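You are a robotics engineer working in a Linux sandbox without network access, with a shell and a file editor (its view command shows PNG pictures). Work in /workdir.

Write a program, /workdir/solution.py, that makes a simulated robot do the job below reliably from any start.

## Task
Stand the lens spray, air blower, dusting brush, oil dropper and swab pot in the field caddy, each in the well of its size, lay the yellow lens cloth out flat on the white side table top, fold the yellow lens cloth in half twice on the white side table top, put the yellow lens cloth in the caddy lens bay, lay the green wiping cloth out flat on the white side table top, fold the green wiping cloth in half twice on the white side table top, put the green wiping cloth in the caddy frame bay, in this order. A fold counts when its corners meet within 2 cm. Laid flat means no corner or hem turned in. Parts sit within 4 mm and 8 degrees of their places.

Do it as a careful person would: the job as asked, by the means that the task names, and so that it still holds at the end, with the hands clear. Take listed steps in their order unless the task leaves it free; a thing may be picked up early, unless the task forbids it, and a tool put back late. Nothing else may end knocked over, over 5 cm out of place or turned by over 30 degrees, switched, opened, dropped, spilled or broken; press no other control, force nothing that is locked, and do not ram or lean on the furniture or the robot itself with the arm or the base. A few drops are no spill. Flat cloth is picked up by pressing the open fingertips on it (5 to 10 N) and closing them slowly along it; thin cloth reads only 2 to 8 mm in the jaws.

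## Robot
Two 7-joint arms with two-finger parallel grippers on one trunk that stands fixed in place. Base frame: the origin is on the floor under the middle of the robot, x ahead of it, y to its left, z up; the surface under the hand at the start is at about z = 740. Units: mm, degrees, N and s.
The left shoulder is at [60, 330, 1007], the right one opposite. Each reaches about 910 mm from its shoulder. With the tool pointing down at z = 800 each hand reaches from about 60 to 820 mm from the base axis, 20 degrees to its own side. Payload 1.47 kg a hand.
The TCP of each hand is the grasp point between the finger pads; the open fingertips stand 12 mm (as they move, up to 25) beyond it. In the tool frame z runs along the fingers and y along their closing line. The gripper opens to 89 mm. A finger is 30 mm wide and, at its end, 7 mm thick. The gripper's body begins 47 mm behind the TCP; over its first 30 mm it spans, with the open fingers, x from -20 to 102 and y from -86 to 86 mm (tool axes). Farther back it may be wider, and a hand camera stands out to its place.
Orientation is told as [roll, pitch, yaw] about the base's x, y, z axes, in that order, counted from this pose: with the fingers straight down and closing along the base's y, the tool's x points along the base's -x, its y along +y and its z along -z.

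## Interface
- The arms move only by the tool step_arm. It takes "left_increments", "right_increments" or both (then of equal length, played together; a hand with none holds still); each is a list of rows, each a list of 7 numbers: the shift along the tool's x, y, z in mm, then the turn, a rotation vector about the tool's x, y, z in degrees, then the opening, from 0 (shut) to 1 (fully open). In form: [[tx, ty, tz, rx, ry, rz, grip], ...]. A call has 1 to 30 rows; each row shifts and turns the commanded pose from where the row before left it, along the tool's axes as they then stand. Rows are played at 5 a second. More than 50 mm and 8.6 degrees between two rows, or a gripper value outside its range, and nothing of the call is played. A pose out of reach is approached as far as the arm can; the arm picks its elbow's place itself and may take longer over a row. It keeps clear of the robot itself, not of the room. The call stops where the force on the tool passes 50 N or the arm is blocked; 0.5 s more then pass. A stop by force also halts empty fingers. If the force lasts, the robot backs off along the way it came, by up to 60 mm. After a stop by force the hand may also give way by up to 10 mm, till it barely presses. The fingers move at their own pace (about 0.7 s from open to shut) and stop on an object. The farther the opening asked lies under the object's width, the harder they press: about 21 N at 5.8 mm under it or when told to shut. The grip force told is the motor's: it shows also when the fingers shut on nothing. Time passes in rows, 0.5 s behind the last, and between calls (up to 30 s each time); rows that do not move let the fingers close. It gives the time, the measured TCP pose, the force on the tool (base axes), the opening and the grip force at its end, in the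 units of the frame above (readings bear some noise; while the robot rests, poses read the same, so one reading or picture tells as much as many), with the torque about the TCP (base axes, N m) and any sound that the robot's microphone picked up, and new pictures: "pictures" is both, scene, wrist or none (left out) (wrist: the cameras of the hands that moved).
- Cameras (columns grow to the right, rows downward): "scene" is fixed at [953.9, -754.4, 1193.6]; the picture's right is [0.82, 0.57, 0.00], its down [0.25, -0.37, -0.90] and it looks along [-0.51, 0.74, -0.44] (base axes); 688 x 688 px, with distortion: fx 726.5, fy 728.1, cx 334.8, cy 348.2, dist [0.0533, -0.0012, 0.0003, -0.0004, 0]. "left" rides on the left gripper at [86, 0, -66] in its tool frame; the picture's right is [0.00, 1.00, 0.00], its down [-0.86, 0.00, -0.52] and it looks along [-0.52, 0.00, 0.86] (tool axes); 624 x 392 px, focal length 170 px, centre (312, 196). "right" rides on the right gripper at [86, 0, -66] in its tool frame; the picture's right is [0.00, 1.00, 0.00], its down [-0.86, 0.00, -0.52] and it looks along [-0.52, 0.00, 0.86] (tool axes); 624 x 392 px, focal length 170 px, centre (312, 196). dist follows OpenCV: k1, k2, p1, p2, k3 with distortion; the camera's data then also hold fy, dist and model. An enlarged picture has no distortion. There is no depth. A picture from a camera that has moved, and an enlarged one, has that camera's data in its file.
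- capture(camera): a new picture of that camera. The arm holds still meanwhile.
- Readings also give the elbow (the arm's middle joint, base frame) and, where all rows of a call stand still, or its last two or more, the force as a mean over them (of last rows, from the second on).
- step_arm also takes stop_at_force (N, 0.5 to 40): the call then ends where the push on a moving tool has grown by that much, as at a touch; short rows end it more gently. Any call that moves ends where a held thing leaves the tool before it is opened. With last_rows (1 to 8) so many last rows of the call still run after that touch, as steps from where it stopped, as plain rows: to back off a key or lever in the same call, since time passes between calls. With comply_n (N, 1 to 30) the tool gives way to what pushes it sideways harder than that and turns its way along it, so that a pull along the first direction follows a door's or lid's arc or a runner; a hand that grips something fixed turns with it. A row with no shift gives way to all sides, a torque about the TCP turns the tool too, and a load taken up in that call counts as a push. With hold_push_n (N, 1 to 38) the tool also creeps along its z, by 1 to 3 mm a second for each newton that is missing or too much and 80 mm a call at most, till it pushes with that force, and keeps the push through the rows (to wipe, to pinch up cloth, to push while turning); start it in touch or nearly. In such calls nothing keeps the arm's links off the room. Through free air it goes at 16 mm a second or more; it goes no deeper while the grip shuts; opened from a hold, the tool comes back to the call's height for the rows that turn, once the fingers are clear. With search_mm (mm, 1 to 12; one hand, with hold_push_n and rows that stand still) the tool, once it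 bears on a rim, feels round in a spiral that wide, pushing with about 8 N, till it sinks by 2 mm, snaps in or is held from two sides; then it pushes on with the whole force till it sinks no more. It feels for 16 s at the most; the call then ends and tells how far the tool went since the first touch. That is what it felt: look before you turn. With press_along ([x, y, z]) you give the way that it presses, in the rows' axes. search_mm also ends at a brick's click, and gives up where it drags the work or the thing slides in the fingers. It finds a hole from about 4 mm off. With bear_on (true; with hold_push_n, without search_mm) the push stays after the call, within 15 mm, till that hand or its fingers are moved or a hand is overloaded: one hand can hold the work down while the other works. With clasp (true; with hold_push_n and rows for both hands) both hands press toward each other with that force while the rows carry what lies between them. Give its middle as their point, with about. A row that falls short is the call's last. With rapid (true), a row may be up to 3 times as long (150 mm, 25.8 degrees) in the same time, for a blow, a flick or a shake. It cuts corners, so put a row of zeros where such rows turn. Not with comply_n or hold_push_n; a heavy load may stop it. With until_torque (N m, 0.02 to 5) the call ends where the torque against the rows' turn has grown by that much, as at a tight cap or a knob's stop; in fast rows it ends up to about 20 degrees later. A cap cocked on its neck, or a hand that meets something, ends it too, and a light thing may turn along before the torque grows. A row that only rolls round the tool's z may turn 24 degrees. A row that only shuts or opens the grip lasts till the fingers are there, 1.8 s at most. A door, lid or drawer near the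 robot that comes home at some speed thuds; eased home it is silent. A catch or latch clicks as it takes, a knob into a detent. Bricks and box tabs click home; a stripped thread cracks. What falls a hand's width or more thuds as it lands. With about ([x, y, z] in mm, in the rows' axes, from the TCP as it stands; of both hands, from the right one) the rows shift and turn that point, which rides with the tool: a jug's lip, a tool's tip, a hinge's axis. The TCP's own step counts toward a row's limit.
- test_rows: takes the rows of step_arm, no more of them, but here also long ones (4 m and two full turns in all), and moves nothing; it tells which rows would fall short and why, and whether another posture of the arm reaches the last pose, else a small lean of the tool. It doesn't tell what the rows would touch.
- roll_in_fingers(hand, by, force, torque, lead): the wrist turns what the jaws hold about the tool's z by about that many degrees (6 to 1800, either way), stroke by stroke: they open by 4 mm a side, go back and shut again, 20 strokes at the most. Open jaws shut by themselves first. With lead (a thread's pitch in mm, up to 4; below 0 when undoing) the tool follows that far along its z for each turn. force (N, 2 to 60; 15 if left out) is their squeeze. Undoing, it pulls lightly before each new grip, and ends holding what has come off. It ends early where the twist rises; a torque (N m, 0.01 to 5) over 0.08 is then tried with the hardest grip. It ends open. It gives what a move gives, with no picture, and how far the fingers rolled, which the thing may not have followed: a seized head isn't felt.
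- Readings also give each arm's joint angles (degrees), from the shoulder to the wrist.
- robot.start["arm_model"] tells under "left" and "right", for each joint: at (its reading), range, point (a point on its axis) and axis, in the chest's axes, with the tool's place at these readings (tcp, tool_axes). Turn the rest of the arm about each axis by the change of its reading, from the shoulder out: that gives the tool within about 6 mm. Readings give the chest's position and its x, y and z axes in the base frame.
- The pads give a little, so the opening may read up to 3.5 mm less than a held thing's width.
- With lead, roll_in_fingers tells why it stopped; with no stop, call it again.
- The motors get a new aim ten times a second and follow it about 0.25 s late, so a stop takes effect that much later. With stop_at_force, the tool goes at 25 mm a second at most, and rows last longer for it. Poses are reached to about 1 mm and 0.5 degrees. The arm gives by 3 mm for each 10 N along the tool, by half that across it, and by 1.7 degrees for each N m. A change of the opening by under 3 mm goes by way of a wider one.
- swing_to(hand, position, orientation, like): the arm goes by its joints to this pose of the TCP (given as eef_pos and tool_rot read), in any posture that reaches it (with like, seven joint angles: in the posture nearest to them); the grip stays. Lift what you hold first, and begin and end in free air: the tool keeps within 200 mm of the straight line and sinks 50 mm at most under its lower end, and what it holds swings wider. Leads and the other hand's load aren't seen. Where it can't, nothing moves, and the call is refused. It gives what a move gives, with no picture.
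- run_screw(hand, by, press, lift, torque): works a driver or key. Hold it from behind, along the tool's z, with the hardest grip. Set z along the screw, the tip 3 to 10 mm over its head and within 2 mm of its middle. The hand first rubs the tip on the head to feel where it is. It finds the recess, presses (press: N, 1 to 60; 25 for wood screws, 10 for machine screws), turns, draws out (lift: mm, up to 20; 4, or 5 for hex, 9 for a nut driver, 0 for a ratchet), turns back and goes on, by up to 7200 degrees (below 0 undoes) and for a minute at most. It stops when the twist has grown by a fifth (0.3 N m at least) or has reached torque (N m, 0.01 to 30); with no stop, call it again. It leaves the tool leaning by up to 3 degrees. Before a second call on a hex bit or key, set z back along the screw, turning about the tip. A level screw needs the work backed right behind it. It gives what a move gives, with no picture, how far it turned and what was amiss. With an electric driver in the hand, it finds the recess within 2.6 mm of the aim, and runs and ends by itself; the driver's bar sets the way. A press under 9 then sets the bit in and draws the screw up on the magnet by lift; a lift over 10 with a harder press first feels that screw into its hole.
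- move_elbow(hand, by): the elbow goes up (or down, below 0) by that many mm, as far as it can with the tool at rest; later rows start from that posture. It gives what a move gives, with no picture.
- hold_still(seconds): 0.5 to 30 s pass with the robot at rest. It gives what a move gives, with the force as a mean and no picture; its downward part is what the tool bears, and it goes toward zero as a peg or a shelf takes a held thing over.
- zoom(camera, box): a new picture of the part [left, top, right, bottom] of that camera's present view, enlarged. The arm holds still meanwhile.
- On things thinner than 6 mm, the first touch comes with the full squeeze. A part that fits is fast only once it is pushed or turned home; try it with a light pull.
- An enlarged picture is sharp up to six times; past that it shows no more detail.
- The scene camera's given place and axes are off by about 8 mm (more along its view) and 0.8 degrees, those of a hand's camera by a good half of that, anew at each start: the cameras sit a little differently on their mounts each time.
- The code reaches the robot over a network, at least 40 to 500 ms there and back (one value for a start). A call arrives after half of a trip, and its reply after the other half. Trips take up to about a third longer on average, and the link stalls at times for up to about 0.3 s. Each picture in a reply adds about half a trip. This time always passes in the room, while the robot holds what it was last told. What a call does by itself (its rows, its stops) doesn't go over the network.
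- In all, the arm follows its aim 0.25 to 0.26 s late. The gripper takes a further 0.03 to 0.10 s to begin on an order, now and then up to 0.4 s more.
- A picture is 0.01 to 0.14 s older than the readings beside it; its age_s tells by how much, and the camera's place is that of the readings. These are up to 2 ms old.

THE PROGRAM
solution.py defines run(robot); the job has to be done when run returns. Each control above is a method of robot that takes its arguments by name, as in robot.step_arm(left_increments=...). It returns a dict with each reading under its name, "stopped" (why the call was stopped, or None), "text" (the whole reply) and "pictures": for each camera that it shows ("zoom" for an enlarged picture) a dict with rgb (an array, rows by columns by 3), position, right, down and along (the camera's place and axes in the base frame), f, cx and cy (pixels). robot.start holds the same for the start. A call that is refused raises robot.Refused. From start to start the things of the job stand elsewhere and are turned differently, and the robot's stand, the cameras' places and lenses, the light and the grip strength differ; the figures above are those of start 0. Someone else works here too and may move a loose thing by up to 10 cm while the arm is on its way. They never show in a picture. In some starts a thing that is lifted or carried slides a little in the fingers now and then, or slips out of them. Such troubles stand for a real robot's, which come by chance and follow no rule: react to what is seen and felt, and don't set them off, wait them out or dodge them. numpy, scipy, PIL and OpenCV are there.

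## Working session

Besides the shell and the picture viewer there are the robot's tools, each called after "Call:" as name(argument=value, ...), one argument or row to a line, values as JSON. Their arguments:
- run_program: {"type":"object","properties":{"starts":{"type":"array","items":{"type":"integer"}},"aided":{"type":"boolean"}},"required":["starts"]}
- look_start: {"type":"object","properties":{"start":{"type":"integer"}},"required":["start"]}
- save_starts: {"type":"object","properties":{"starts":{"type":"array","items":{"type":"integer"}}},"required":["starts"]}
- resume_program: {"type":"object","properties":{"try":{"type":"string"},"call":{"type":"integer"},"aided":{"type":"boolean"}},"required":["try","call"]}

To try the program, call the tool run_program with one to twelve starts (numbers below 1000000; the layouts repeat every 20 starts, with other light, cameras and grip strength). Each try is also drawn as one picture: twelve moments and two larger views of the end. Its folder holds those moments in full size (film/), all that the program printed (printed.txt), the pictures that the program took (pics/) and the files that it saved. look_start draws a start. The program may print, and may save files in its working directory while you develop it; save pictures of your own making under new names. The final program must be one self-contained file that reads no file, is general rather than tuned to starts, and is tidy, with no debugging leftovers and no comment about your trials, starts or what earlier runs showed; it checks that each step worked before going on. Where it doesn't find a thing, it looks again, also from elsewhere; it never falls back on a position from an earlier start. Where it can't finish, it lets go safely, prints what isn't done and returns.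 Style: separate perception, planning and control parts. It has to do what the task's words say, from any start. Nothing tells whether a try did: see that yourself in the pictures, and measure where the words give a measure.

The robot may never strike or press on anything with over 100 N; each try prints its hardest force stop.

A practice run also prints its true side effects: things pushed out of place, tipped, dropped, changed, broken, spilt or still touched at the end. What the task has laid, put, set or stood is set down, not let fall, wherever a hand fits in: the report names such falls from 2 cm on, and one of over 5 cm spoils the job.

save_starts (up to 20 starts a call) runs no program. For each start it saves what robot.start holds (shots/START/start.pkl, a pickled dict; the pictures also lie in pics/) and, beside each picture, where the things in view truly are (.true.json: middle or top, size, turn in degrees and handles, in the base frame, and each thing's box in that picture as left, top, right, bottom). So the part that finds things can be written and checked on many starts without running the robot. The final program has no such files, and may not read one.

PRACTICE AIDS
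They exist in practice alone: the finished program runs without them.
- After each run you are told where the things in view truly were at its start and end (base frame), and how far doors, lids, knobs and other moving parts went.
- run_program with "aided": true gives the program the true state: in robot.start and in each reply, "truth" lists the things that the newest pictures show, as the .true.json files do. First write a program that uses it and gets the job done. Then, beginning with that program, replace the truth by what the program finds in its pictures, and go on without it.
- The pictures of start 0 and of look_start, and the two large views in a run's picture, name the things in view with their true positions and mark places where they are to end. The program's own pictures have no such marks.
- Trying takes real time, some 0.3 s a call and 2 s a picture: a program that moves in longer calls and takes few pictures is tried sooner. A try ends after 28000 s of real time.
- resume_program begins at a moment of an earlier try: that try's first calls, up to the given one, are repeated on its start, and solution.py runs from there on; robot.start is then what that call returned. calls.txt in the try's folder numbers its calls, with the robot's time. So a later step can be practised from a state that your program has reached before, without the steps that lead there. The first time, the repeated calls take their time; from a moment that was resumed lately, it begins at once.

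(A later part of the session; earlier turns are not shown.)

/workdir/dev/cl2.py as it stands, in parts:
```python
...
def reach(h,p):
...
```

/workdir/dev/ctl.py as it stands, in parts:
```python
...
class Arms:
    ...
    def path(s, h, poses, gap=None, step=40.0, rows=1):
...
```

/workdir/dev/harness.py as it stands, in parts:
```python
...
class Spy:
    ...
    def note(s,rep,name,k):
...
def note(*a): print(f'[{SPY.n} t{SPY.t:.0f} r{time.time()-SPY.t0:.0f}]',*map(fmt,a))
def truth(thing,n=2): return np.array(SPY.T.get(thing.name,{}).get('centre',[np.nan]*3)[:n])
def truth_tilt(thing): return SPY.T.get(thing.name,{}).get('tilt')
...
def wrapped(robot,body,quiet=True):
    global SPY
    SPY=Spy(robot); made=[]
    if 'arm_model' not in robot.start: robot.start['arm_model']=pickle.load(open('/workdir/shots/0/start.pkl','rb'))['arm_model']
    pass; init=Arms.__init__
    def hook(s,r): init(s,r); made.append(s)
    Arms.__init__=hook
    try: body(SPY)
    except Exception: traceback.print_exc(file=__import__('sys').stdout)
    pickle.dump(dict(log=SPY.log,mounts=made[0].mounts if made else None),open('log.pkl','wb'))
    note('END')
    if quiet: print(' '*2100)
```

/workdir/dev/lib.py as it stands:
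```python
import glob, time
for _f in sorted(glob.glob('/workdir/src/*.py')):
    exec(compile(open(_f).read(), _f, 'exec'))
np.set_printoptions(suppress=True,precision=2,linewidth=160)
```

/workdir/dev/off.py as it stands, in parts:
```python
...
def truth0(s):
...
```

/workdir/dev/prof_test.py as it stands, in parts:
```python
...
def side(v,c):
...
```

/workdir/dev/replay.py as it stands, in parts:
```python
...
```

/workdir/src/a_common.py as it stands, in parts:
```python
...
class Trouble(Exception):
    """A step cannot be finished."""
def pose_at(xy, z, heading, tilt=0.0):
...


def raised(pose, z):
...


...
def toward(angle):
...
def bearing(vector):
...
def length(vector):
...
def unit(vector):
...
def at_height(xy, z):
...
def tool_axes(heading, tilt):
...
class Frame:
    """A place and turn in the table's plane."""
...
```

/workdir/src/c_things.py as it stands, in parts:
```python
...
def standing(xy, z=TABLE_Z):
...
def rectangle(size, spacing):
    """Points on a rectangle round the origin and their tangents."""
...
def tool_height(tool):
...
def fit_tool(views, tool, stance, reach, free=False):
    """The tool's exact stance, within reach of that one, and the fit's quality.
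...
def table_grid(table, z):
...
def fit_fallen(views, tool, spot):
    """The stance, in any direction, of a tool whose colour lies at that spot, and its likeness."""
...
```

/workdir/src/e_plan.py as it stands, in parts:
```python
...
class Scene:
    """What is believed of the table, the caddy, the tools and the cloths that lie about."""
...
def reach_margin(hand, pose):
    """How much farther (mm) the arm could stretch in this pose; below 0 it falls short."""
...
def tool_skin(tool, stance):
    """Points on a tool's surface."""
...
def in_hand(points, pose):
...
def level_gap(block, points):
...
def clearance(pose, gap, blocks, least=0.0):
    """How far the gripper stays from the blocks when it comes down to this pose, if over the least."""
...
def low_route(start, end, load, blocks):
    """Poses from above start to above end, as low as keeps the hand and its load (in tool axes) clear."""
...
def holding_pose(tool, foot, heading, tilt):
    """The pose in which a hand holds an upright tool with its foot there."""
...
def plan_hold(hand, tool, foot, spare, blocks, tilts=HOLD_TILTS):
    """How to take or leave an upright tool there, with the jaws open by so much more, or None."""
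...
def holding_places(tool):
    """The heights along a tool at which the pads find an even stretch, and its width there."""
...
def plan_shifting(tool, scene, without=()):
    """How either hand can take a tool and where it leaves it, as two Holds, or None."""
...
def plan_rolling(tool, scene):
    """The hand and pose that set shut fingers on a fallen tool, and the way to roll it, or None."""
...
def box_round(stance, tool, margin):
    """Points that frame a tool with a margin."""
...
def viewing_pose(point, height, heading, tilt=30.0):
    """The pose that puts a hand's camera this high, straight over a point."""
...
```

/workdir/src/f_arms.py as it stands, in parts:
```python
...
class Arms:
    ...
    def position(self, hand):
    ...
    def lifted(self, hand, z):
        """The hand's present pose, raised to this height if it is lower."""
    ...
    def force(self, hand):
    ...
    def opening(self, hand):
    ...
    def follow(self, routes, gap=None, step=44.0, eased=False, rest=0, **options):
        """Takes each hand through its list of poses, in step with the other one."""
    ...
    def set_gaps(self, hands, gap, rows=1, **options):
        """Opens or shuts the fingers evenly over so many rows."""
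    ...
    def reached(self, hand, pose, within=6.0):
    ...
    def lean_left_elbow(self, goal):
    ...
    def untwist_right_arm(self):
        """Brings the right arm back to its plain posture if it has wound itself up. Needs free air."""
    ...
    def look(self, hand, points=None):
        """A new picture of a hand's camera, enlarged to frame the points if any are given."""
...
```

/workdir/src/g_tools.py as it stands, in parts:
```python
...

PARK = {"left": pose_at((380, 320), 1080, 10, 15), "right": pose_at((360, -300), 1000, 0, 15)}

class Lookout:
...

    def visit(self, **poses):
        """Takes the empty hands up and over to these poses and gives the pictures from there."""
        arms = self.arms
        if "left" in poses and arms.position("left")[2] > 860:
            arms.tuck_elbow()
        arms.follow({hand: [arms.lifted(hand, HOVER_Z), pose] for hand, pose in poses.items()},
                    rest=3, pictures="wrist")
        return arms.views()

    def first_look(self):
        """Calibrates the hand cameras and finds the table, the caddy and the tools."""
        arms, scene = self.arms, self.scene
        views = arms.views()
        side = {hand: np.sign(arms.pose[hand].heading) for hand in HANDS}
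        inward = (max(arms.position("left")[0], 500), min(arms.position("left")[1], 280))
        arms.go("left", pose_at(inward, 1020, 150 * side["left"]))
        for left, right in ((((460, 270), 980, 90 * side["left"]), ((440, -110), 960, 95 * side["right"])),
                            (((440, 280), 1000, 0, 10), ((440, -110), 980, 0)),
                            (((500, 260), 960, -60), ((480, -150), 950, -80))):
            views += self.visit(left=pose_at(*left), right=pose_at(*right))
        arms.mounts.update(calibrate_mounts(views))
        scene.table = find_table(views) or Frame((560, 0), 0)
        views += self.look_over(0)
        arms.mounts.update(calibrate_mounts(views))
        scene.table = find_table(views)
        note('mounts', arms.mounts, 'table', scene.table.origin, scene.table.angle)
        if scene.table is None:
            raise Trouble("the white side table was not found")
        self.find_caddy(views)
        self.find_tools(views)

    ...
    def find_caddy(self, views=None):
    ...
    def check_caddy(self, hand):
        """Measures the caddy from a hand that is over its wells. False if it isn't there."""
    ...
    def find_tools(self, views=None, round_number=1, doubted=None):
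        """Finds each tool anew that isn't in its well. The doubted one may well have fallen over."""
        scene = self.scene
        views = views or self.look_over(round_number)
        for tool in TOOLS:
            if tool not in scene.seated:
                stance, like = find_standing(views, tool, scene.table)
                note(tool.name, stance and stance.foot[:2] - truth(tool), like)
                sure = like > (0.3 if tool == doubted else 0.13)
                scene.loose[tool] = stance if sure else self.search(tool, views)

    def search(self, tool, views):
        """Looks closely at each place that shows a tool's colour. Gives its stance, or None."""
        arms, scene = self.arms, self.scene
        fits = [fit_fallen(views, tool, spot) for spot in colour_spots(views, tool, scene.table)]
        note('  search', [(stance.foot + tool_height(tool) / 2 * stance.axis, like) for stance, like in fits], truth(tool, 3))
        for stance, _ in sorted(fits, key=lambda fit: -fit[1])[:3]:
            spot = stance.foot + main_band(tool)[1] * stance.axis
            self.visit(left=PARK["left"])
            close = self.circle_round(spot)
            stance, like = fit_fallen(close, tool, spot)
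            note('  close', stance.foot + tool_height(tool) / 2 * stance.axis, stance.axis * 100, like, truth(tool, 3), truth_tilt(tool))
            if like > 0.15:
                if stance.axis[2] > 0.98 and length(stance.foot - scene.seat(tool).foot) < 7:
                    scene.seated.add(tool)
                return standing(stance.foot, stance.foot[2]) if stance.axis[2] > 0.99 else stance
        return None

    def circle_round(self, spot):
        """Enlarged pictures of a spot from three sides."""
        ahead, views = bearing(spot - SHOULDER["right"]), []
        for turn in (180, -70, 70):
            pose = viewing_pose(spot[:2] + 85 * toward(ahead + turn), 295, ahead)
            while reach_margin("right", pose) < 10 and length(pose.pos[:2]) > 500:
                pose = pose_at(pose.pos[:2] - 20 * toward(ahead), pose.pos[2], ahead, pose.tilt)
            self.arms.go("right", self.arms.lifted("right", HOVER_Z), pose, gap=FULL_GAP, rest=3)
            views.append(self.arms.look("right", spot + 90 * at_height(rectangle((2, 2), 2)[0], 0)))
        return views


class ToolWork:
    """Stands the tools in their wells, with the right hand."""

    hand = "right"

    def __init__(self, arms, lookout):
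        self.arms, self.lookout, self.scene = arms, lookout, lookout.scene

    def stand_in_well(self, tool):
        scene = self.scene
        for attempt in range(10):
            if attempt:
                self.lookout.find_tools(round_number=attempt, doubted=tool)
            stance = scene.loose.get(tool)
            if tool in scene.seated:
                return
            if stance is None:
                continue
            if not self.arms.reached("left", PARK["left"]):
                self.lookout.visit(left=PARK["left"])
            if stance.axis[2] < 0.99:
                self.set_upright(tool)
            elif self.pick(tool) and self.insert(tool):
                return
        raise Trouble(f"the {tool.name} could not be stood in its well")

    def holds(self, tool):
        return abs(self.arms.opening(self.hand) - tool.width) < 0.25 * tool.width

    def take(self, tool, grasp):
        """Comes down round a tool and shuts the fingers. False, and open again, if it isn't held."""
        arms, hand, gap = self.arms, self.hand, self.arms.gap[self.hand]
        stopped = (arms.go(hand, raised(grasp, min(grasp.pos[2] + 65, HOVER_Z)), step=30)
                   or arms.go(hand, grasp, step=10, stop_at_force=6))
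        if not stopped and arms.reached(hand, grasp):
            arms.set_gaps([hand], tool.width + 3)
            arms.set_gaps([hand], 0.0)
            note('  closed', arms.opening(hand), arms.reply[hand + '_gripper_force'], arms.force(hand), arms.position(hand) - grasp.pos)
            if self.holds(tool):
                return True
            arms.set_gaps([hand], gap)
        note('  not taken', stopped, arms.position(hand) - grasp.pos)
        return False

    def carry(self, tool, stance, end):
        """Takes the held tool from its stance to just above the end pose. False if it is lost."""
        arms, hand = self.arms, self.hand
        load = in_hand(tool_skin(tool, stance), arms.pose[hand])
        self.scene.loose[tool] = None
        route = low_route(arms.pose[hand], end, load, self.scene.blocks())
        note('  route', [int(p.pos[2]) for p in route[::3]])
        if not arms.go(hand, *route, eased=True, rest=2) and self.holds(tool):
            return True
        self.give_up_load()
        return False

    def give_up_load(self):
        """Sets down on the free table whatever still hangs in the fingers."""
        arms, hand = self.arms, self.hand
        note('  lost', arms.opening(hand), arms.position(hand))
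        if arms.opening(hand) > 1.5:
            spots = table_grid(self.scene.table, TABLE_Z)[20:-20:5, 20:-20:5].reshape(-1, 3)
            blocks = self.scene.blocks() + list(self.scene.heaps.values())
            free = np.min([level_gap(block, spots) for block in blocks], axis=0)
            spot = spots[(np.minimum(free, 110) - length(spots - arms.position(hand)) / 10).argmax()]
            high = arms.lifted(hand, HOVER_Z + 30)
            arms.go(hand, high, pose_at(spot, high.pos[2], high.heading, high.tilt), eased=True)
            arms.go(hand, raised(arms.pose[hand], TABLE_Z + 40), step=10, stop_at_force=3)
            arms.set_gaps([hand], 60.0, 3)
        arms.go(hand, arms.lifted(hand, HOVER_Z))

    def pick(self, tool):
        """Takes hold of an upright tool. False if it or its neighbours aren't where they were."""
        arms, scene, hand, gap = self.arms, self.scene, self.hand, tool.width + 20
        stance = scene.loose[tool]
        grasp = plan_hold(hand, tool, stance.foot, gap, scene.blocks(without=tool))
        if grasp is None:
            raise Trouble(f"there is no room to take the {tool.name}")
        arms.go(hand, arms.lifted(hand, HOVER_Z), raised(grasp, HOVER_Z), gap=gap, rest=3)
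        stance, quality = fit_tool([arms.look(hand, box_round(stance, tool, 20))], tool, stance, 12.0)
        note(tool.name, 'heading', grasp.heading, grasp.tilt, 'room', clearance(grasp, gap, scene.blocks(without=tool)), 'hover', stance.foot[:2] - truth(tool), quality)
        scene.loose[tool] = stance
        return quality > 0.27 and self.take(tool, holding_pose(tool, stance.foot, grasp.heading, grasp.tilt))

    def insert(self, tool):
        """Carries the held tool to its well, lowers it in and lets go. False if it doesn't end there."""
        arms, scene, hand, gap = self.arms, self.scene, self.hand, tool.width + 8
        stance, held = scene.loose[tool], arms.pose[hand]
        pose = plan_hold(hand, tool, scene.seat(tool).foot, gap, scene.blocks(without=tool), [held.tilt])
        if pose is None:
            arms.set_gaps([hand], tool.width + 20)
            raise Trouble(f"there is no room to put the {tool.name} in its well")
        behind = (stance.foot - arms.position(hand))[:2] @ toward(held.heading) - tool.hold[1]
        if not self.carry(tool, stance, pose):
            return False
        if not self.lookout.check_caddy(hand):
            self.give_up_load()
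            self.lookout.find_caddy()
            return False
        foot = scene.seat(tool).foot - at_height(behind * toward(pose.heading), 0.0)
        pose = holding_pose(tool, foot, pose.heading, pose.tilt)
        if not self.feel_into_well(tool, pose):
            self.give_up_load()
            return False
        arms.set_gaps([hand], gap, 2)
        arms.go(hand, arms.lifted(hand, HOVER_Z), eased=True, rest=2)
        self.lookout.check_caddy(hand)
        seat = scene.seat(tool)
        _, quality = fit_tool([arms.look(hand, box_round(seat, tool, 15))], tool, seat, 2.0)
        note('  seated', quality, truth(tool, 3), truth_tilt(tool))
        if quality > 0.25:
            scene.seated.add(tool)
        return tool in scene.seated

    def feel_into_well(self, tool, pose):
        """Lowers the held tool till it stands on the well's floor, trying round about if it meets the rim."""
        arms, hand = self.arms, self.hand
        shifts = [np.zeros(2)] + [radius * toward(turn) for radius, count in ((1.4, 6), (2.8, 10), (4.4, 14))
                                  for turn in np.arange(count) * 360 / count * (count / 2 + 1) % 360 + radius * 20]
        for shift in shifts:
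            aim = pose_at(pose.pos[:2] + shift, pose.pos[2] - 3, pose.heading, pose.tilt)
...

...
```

```bash
cd /workdir; python3 - <<'E'
p='src/g_tools.py'; s=open(p).read()
a=s.index('class ToolWork')
s=s[:a]+'''class ToolWork:
    """Stands the tools in their wells. The left hand helps only where the right one can't reach."""

    def __init__(self, arms, lookout):
        self.arms, self.lookout, self.scene = arms, lookout, lookout.scene

    def stand_in_wells(self):
        scene, setbacks = self.scene, 0
        while len(scene.seated) < len(TOOLS):
            loose = [tool for tool in TOOLS if tool not in scene.seated]
            astray = [tool for tool in loose if scene.loose[tool] is None or scene.loose[tool].axis[2] < 0.99]
            tool = (astray or loose)[0]
            if scene.loose[tool] is not None:
                if tool in astray:
                    self.recover(tool)
                elif self.stand_in_well(tool):
                    continue
            setbacks += 1
            if setbacks > 20:
                raise Trouble(f"the {tool.name} could not be stood in its well")
            self.lookout.find_tools(round_number=setbacks, doubted=tool)

    def stand_in_well(self, tool):
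        """False if the upright tool doesn't end in its well."""
        scene, blocks = self.scene, self.scene.blocks(tool)
        hold = plan_hold("right", tool, scene.loose[tool].foot, 20, blocks)
        if hold is None:
            self.recover(tool)
            return False
        end = plan_hold("right", tool, scene.seat(tool).foot, 8, blocks, [hold.pose.tilt])
        if end is None:
            self.shift_one_of(self.neighbours(tool, scene.seat(tool).foot))
            return False
        hold = self.hover(tool, hold)
        return hold is not None and self.take(hold) and self.insert(tool, hold, end)

    def holds(self, hold):
        return abs(self.arms.opening(hold.hand) - hold.width) < max(0.25 * hold.width, 4.5)

    def hover(self, tool, hold):
        """Measures a tool from just above it. Gives the hold set right, or None if it isn't there."""
        arms, hand, stance = self.arms, hold.hand, self.scene.stance(tool)
        self.lookout.free_hand(hand)
        arms.go(hand, arms.lifted(hand, HOVER_Z), raised(hold.pose, HOVER_Z), gap=hold.gap, rest=3)
        found, quality = fit_tool([arms.look(hand, box_round(stance, tool, 20))], tool, stance, 12.0)
        note(tool.name, hand, hold.pose, 'room', clearance(hold.pose, hold.gap, self.scene.blocks(tool)), 'hover', found.foot + tool_height(tool) / 2 * found.axis - truth(tool, 3), quality)
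        if quality < 0.27:
            return None
        self.scene.loose[tool] = found
        return hold._replace(pose=hold.pose._replace(pos=hold.pose.pos + found.foot - stance.foot))

    def take(self, hold):
        """Comes down round a tool and shuts the fingers. False, and open again, if it isn't held."""
        arms, hand, pose = self.arms, hold.hand, hold.pose
        stopped = (arms.go(hand, raised(pose, min(pose.pos[2] + 65, HOVER_Z)), step=30)
                   or arms.go(hand, pose, step=10, stop_at_force=6))
        if not stopped and arms.reached(hand, pose):
            arms.set_gaps([hand], hold.width + 3)
            arms.set_gaps([hand], 0.0)
            note('  closed', arms.opening(hand), arms.force(hand), arms.position(hand) - pose.pos)
            if self.holds(hold):
                return True
            arms.set_gaps([hand], hold.gap)
        note('  not taken', stopped, arms.position(hand) - pose.pos)
        return False

    def carry(self, tool, hold, end):
        """Takes the held tool to just above the end pose. False if it is lost."""
        arms, scene, hand = self.arms, self.scene, hold.hand
        load = in_hand(tool_skin(tool, scene.loose[tool]), arms.pose[hand])
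        scene.loose[tool] = None
        scene.seated.discard(tool)
        route = low_route(arms.pose[hand], end.pose, load, scene.blocks())
        if not arms.go(hand, *route, eased=True, rest=2) and self.holds(hold):
            return True
        self.give_up_load(hand)
        return False

    def give_up_load(self, hand):
        """Sets down on the free table whatever still hangs in the fingers."""
        arms = self.arms
        note('  lost', arms.opening(hand), arms.position(hand))
        if arms.opening(hand) > 1.5:
            spots = table_grid(self.scene.table, TABLE_Z)[20:-20:5, 20:-20:5].reshape(-1, 3)
            blocks = self.scene.blocks() + list(self.scene.heaps.values())
            free = np.min([level_gap(block, spots) for block in blocks], axis=0)
            spot = spots[(np.minimum(free, 110) - length(spots - arms.position(hand)) / 10).argmax()]
            high = arms.lifted(hand, HOVER_Z + 30)
            arms.go(hand, high, pose_at(spot, high.pos[2], high.heading, high.tilt), eased=True)
            arms.go(hand, raised(arms.pose[hand], TABLE_Z + 20), step=10, stop_at_force=3)
            arms.set_gaps([hand], 60.0, 3)
        arms.go(hand, arms.lifted(hand, HOVER_Z))

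    def insert(self, tool, hold, end):
        """Carries the held tool to its well, lowers it in and lets go. False if it doesn't end there."""
        arms, scene, hand = self.arms, self.scene, hold.hand
        behind = (hold.pose.pos - arms.position(hand))[:2] @ toward(hold.pose.heading)
        if not self.carry(tool, hold, end):
            return False
        if not self.lookout.check_caddy(hand):
            self.give_up_load(hand)
            self.lookout.find_caddy()
            return False
        foot = scene.seat(tool).foot - at_height(behind * toward(end.pose.heading), 0.0)
        if not self.feel_into_well(end._replace(pose=holding_pose(tool, foot, *end.pose[1:]))):
            self.give_up_load(hand)
            return False
        arms.set_gaps([hand], end.gap, 2)
        arms.go(hand, arms.lifted(hand, HOVER_Z), eased=True, rest=2)
        self.lookout.check_caddy(hand)
        seat = scene.seat(tool)
        _, quality = fit_tool([arms.look(hand, box_round(seat, tool, 15))], tool, seat, 2.0)
        note('  seated', quality, truth(tool, 3), truth_tilt(tool))
        if quality > 0.25:
            scene.seated.add(tool)
        return tool in scene.seated

    def feel_into_well(self, end):
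        """Lowers the held tool till it stands on the well's floor, trying round about if it meets the rim."""
        arms, hand, pose = self.arms, end.hand, end.pose
        shifts = [np.zeros(2)] + [radius * toward(turn) for radius, count in ((1.4, 6), (2.8, 10), (4.4, 14))
                                  for turn in np.arange(count) * 360 / count * (count / 2 + 1) % 360 + radius * 20]
        for shift in shifts:
            aim = pose_at(pose.pos[:2] + shift, pose.pos[2] - 3, pose.heading, pose.tilt)
            over = raised(aim, max(arms.position(hand)[2] + 3, pose.pos[2] + CADDY_RIM))
            arms.go(hand, over, raised(over, over.pos[2] - 2), aim, step=5, stop_at_force=4)
            high = arms.position(hand)[2] - pose.pos[2]
            note('  high', high, shift, arms.position(hand)[:2] - aim.pos[:2], arms.opening(hand))
            if not self.holds(end):
                return False
            if high < 17:
                return True
        return False

    def neighbours(self, tool, place):
        """The other tools near a place, the nearest first."""
        distances = {other: length((stance.foot - place)[:2]) for other in TOOLS if other != tool
                     for stance in [self.scene.stance(other)] if stance is not None}
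        return [other for other in sorted(distances, key=distances.get) if distances[other] < 170]

    def recover(self, tool):
        """Brings a tool that has fallen, or is hard to get at, a step nearer to standing free."""
        scene = self.scene
        if self.shift_one_of([tool]):
            return
        stance = scene.stance(tool)
        near = self.neighbours(tool, stance.foot + tool.balance * stance.axis)
        if near and plan_shifting(tool, scene, near):
            if self.shift_one_of([other for other in near if plan_shifting(tool, scene, [other])] + near):
                return
        rolling = plan_rolling(tool, scene)
        note('  rolling', rolling)
        if rolling is not None and stance.axis[2] < 0.99:
            self.roll(*rolling)

    def shift_one_of(self, tools):
        """Moves the first of these tools that can be taken to the free table. False if none can."""
        for tool in tools:
            plan = plan_shifting(tool, self.scene)
            note('  shift', tool.name, plan)
            if plan is not None:
                hold, end = self.hover(tool, plan[0]), plan[1]
                if hold is not None and self.take(hold) and self.carry(tool, hold, end):
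                    self.set_down(end)
                    note('  set down', truth(tool, 3), truth_tilt(tool), np.round(self.arms.reply[end.hand + '_joint angles']))
                return True
        return False

    def set_down(self, end):
        arms, hand = self.arms, end.hand
        arms.go(hand, raised(end.pose, end.pose.pos[2] - 10), step=5, stop_at_force=3)
        arms.set_gaps([hand], end.gap, 3)
        pose = arms.pose[hand]
        arms.go(hand, pose._replace(pos=pose.pos - 45 * tool_axes(*pose[1:])[:, 2]), step=20)

    def roll(self, hand, pose, way):
        arms = self.arms
        self.lookout.free_hand(hand)
        arms.go(hand, arms.lifted(hand, HOVER_Z), raised(pose, HOVER_Z), gap=0.0)
        arms.go(hand, raised(pose, pose.pos[2] + 25))
        if arms.go(hand, raised(pose, pose.pos[2] - 6), step=5, stop_at_force=2):
            touch = arms.pose[hand]
            arms.go(hand, touch._replace(pos=touch.pos + at_height(40 * way, 0)), step=4, hold_push_n=3)
'''
s=s.replace('''PARK = {"left": pose_at((380, 320), 1080, 10, 15), "right": pose_at((360, -300), 1000, 0, 15)}''','''PARK = {"left": pose_at((310, 360), 1100, 0, 10), "right": pose_at((360, -300), 1000, 0, 15)}''')
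s=s.replace('''        if "left" in poses and arms.position("left")[2] > 860:
            arms.tuck_elbow()
        arms.follow({hand: [arms.lifted(hand, HOVER_Z), pose] for hand, pose in poses.items()},
                    rest=3, pictures="wrist")
        return arms.views()
''','''        arms.follow({hand: [arms.lifted(hand, HOVER_Z), pose] for hand, pose in poses.items()},
                    gap=gap, rest=3, pictures=pictures)
        views = arms.views()
        if "right" in poses:
            arms.untwist_right_arm()
        return views

    def free_hand(self, hand):
        """Parks the other hand, out of this one's way."""
        other = HANDS[hand == "left"]
        if not self.arms.reached(other, PARK[other]):
            self.visit(pictures="none", **{other: PARK[other]})
''').replace("def visit(self, **poses):",'def visit(self, gap=None, pictures="wrist", **poses):')
s=s.replace('''        arms.go("left", pose_at(inward, 1020, 150 * side["left"]))
''','''        arms.go("left", pose_at(inward, 1020, 150 * side["left"]))
        arms.lean_left_elbow(np.mean(LEFT_LEAN))
''')
s=s.replace('''            self.visit(left=PARK["left"])
            close = self.circle_round(spot)
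            stance, like = fit_fallen(close, tool, spot)''','''            stance, like = fit_fallen(self.circle_round(spot), tool, spot)''')
s=s.replace("        arms, scene = self.arms, self.scene\n        fits =","        scene = self.scene\n        fits =")
a=s.index('    def circle_round'); b=s.index('class ToolWork')
s=s[:a]+'''    def circle_round(self, spot):
        """Enlarged pictures of a spot from three sides."""
        hand = "left" if spot[1] > 0 and length((spot - SHOULDER["right"])[:2]) > 720 else "right"
        ahead, views = bearing(spot - SHOULDER[hand]), []
        self.free_hand(hand)
        for turn in (180, -70, 70):
            pose = viewing_pose(spot[:2] + 85 * toward(ahead + turn), 295, ahead)
            pose.pos[1] = min(pose.pos[1], PARK["left"].pos[1])
            while reach_margin(hand, pose) < 10 and length(pose.pos[:2]) > 500:
                pose.pos[:2] -= 20 * toward(ahead)
            self.visit(FULL_GAP, "none", **{hand: pose})
            views.append(self.arms.look(hand, spot + 90 * at_height(rectangle((2, 2), 2)[0], 0)))
        return views


'''+s[b:]
open(p,'w').write(s)
p='dev/harness.py'; s=open(p).read()
s=s.replace("    pass; init","    robot.start.setdefault('chest position',[0,0,1007.2]); init")
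open(p,'w').write(s)
E
cat > /tmp/t4.py <<'E'
import sys; sys.path.insert(0,'/workdir/dev')
from replay import *
import lib; lib.note=lambda *a:None
cases={3:(2,[817.2,157.9,753.8],[92.1,-38.6,5.7],2),12:(0,[616.9,-159.5,760.2],[-0.3,-100.0,-0.1],0),15:(0,[425.0,120.3,756.4],[-29.6,95.5,-0.4],0),17:(1,[573.4,101.9,762.5],[68.0,72.9,7.8],1),18:(0,[562.6,170.4,754.6],[70.9,70.5,-1.3],0),19:(4,[702.0,-166.3,793.5],[-37.3,56.8,73.4],4)}
for s,(k,c,ax,ns) in cases.items():
    T=truth0(s); sc=Scene(); sc.table=Frame(T['white side table top']['top'][:2],0); sc.caddy=Frame(T['field caddy']['centre'][:2],0)
    for i,t in enumerate(TOOLS):
        if i<ns: sc.seated.add(t)
        else: sc.loose[t]=standing(T[t.name]['centre'][:2])
    tool=TOOLS[k]; ax=unit(np.array(ax)); sc.loose[tool]=Stance(c-ax*tool_height(tool)/2,ax)
    t=time.time(); p=plan_shifting(tool,sc); print(s,p,round(time.time()-t,1))
    if p is None:
        for o in TOOLS:
            if o!=tool: print('   without',o.name,bool(plan_shifting(tool,sc,[o])),bool(plan_shifting(o,sc)))
    print('   roll',plan_rolling(tool,sc))
for t in TOOLS: print(t.name,list(holding_places(t)))
E
python3 /tmp/t4.py | sed 's/array//g; s/np.float64//g'
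```

```text
3 (Hold(hand='left', pose=Pose(pos=([798.55, 165.72, 771.67]), heading=(-22.73902869910515), tilt=40), width=(24.0), gap=(42.0)), Hold(hand='left', pose=Pose(pos=([469.71,   9.55, 772.35]), heading=86.09697965447498, tilt=36.733164120543734), width=(24.0), gap=(40.0))) 0.5
   roll None
12 (Hold(hand='right', pose=Pose(pos=([ 616.77, -202.  ,  768.16]), heading=(-90.17188682288003), tilt=0), width=(19.0), gap=(26.0)), Hold(hand='right', pose=Pose(pos=([560.6,  67.3, 764. ]), heading=124.22610900475325, tilt=0.057295502585503755), width=(19.0), gap=(35.0))) 1.1
   roll ('right', Pose(pos=([ 626.91, -155.03,  800.46]), heading=-0.1718868228800119, tilt=0.0), ([-1.,  0.]))
15 (Hold(hand='right', pose=Pose(pos=([422.44, 128.54, 770.48]), heading=(107.22069937564993), tilt=-20), width=(32.0), gap=(50.0)), Hold(hand='right', pose=Pose(pos=([326.18, 257.37, 798.07]), heading=111.50841246602397, tilt=70.22922304454511), width=(32.0), gap=(48.0))) 0.5
   roll ('right', Pose(pos=([416.78, 113.04, 796.68]), heading=17.2206993756499, tilt=0.0), ([0.96, 0.3 ]))
17 (Hold(hand='right', pose=Pose(pos=([596.39, 125.85, 772.83]), heading=(56.99174039891517), tilt=20), width=(11.6), gap=(29.6)), Hold(hand='right', pose=Pose(pos=([473.5 , 142.15, 769.69]), heading=91.60728072931107, tilt=15.457488341413182), width=(11.6), gap=(27.6))) 1.8
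   roll ('right', Pose(pos=([573.23,  87.06, 807.9 ]), heading=-43.00825960108482, tilt=0.0), ([-0.73,  0.68]))
18 (Hold(hand='right', pose=Pose(pos=([554.56, 162.4 , 773.45]), heading=(44.83791901929584), tilt=20), width=(32.0), gap=(50.0)), Hold(hand='right', pose=Pose(pos=([545.77,  96.18, 774.7 ]), heading=131.89494353397566, tilt=20.744912676190808), width=(32.0), gap=(48.0))) 0.3
   roll ('left', Pose(pos=([566.46, 160.14, 794.92]), heading=-45.16208098070415, tilt=0.0), ([-0.71,  0.71]))
19 None 0.9
   without lens spray True True
   without air blower True True
   without dusting brush False True
   without oil dropper False True
   roll ('right', Pose(pos=([ 708.49, -157.97,  846.43]), heading=33.29251135450117, tilt=0.0), ([-0.84, -0.55]))
lens spray [((45.0), (32.0)), ((53.0), (32.0)), ((37.0), (32.0)), ((61.0), (32.0)), ((29.0), (32.0)), ((17.0), (32.0)), ((75.0), (32.0)), ((92.0), (19.0))]
air blower [((48.0), (44.0)), ((56.0), (44.0)), ((40.0), (44.0)), ((64.0), (44.0)), ((32.0), (44.0)), ((20.0), (40.625)), ((78.0), (39.0)), ((95.0), (11.6))]
dusting brush [((40.0), (24.0)), ((48.0), (25.041666666666668)), ((32.0), (24.0)), ((56.0), (26.708333333333332)), ((24.0), (24.0)), ((12.0), (24.0)), ((70.0), (29.0)), ((87.0), (29.0))]
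oil dropper [((34.0), (16.0)), ((42.0), (16.0)), ((26.0), (16.0)), ((50.0), (16.0)), ((18.0), (16.0)), ((6.0), (16.0))]
swab pot [((45.0), (48.0)), ((53.0), (48.0)), ((37.0), (48.0)), ((61.0), (50.0)), ((29.0), (48.0)), ((17.0), (48.0)), ((75.0), (50.0))]
```

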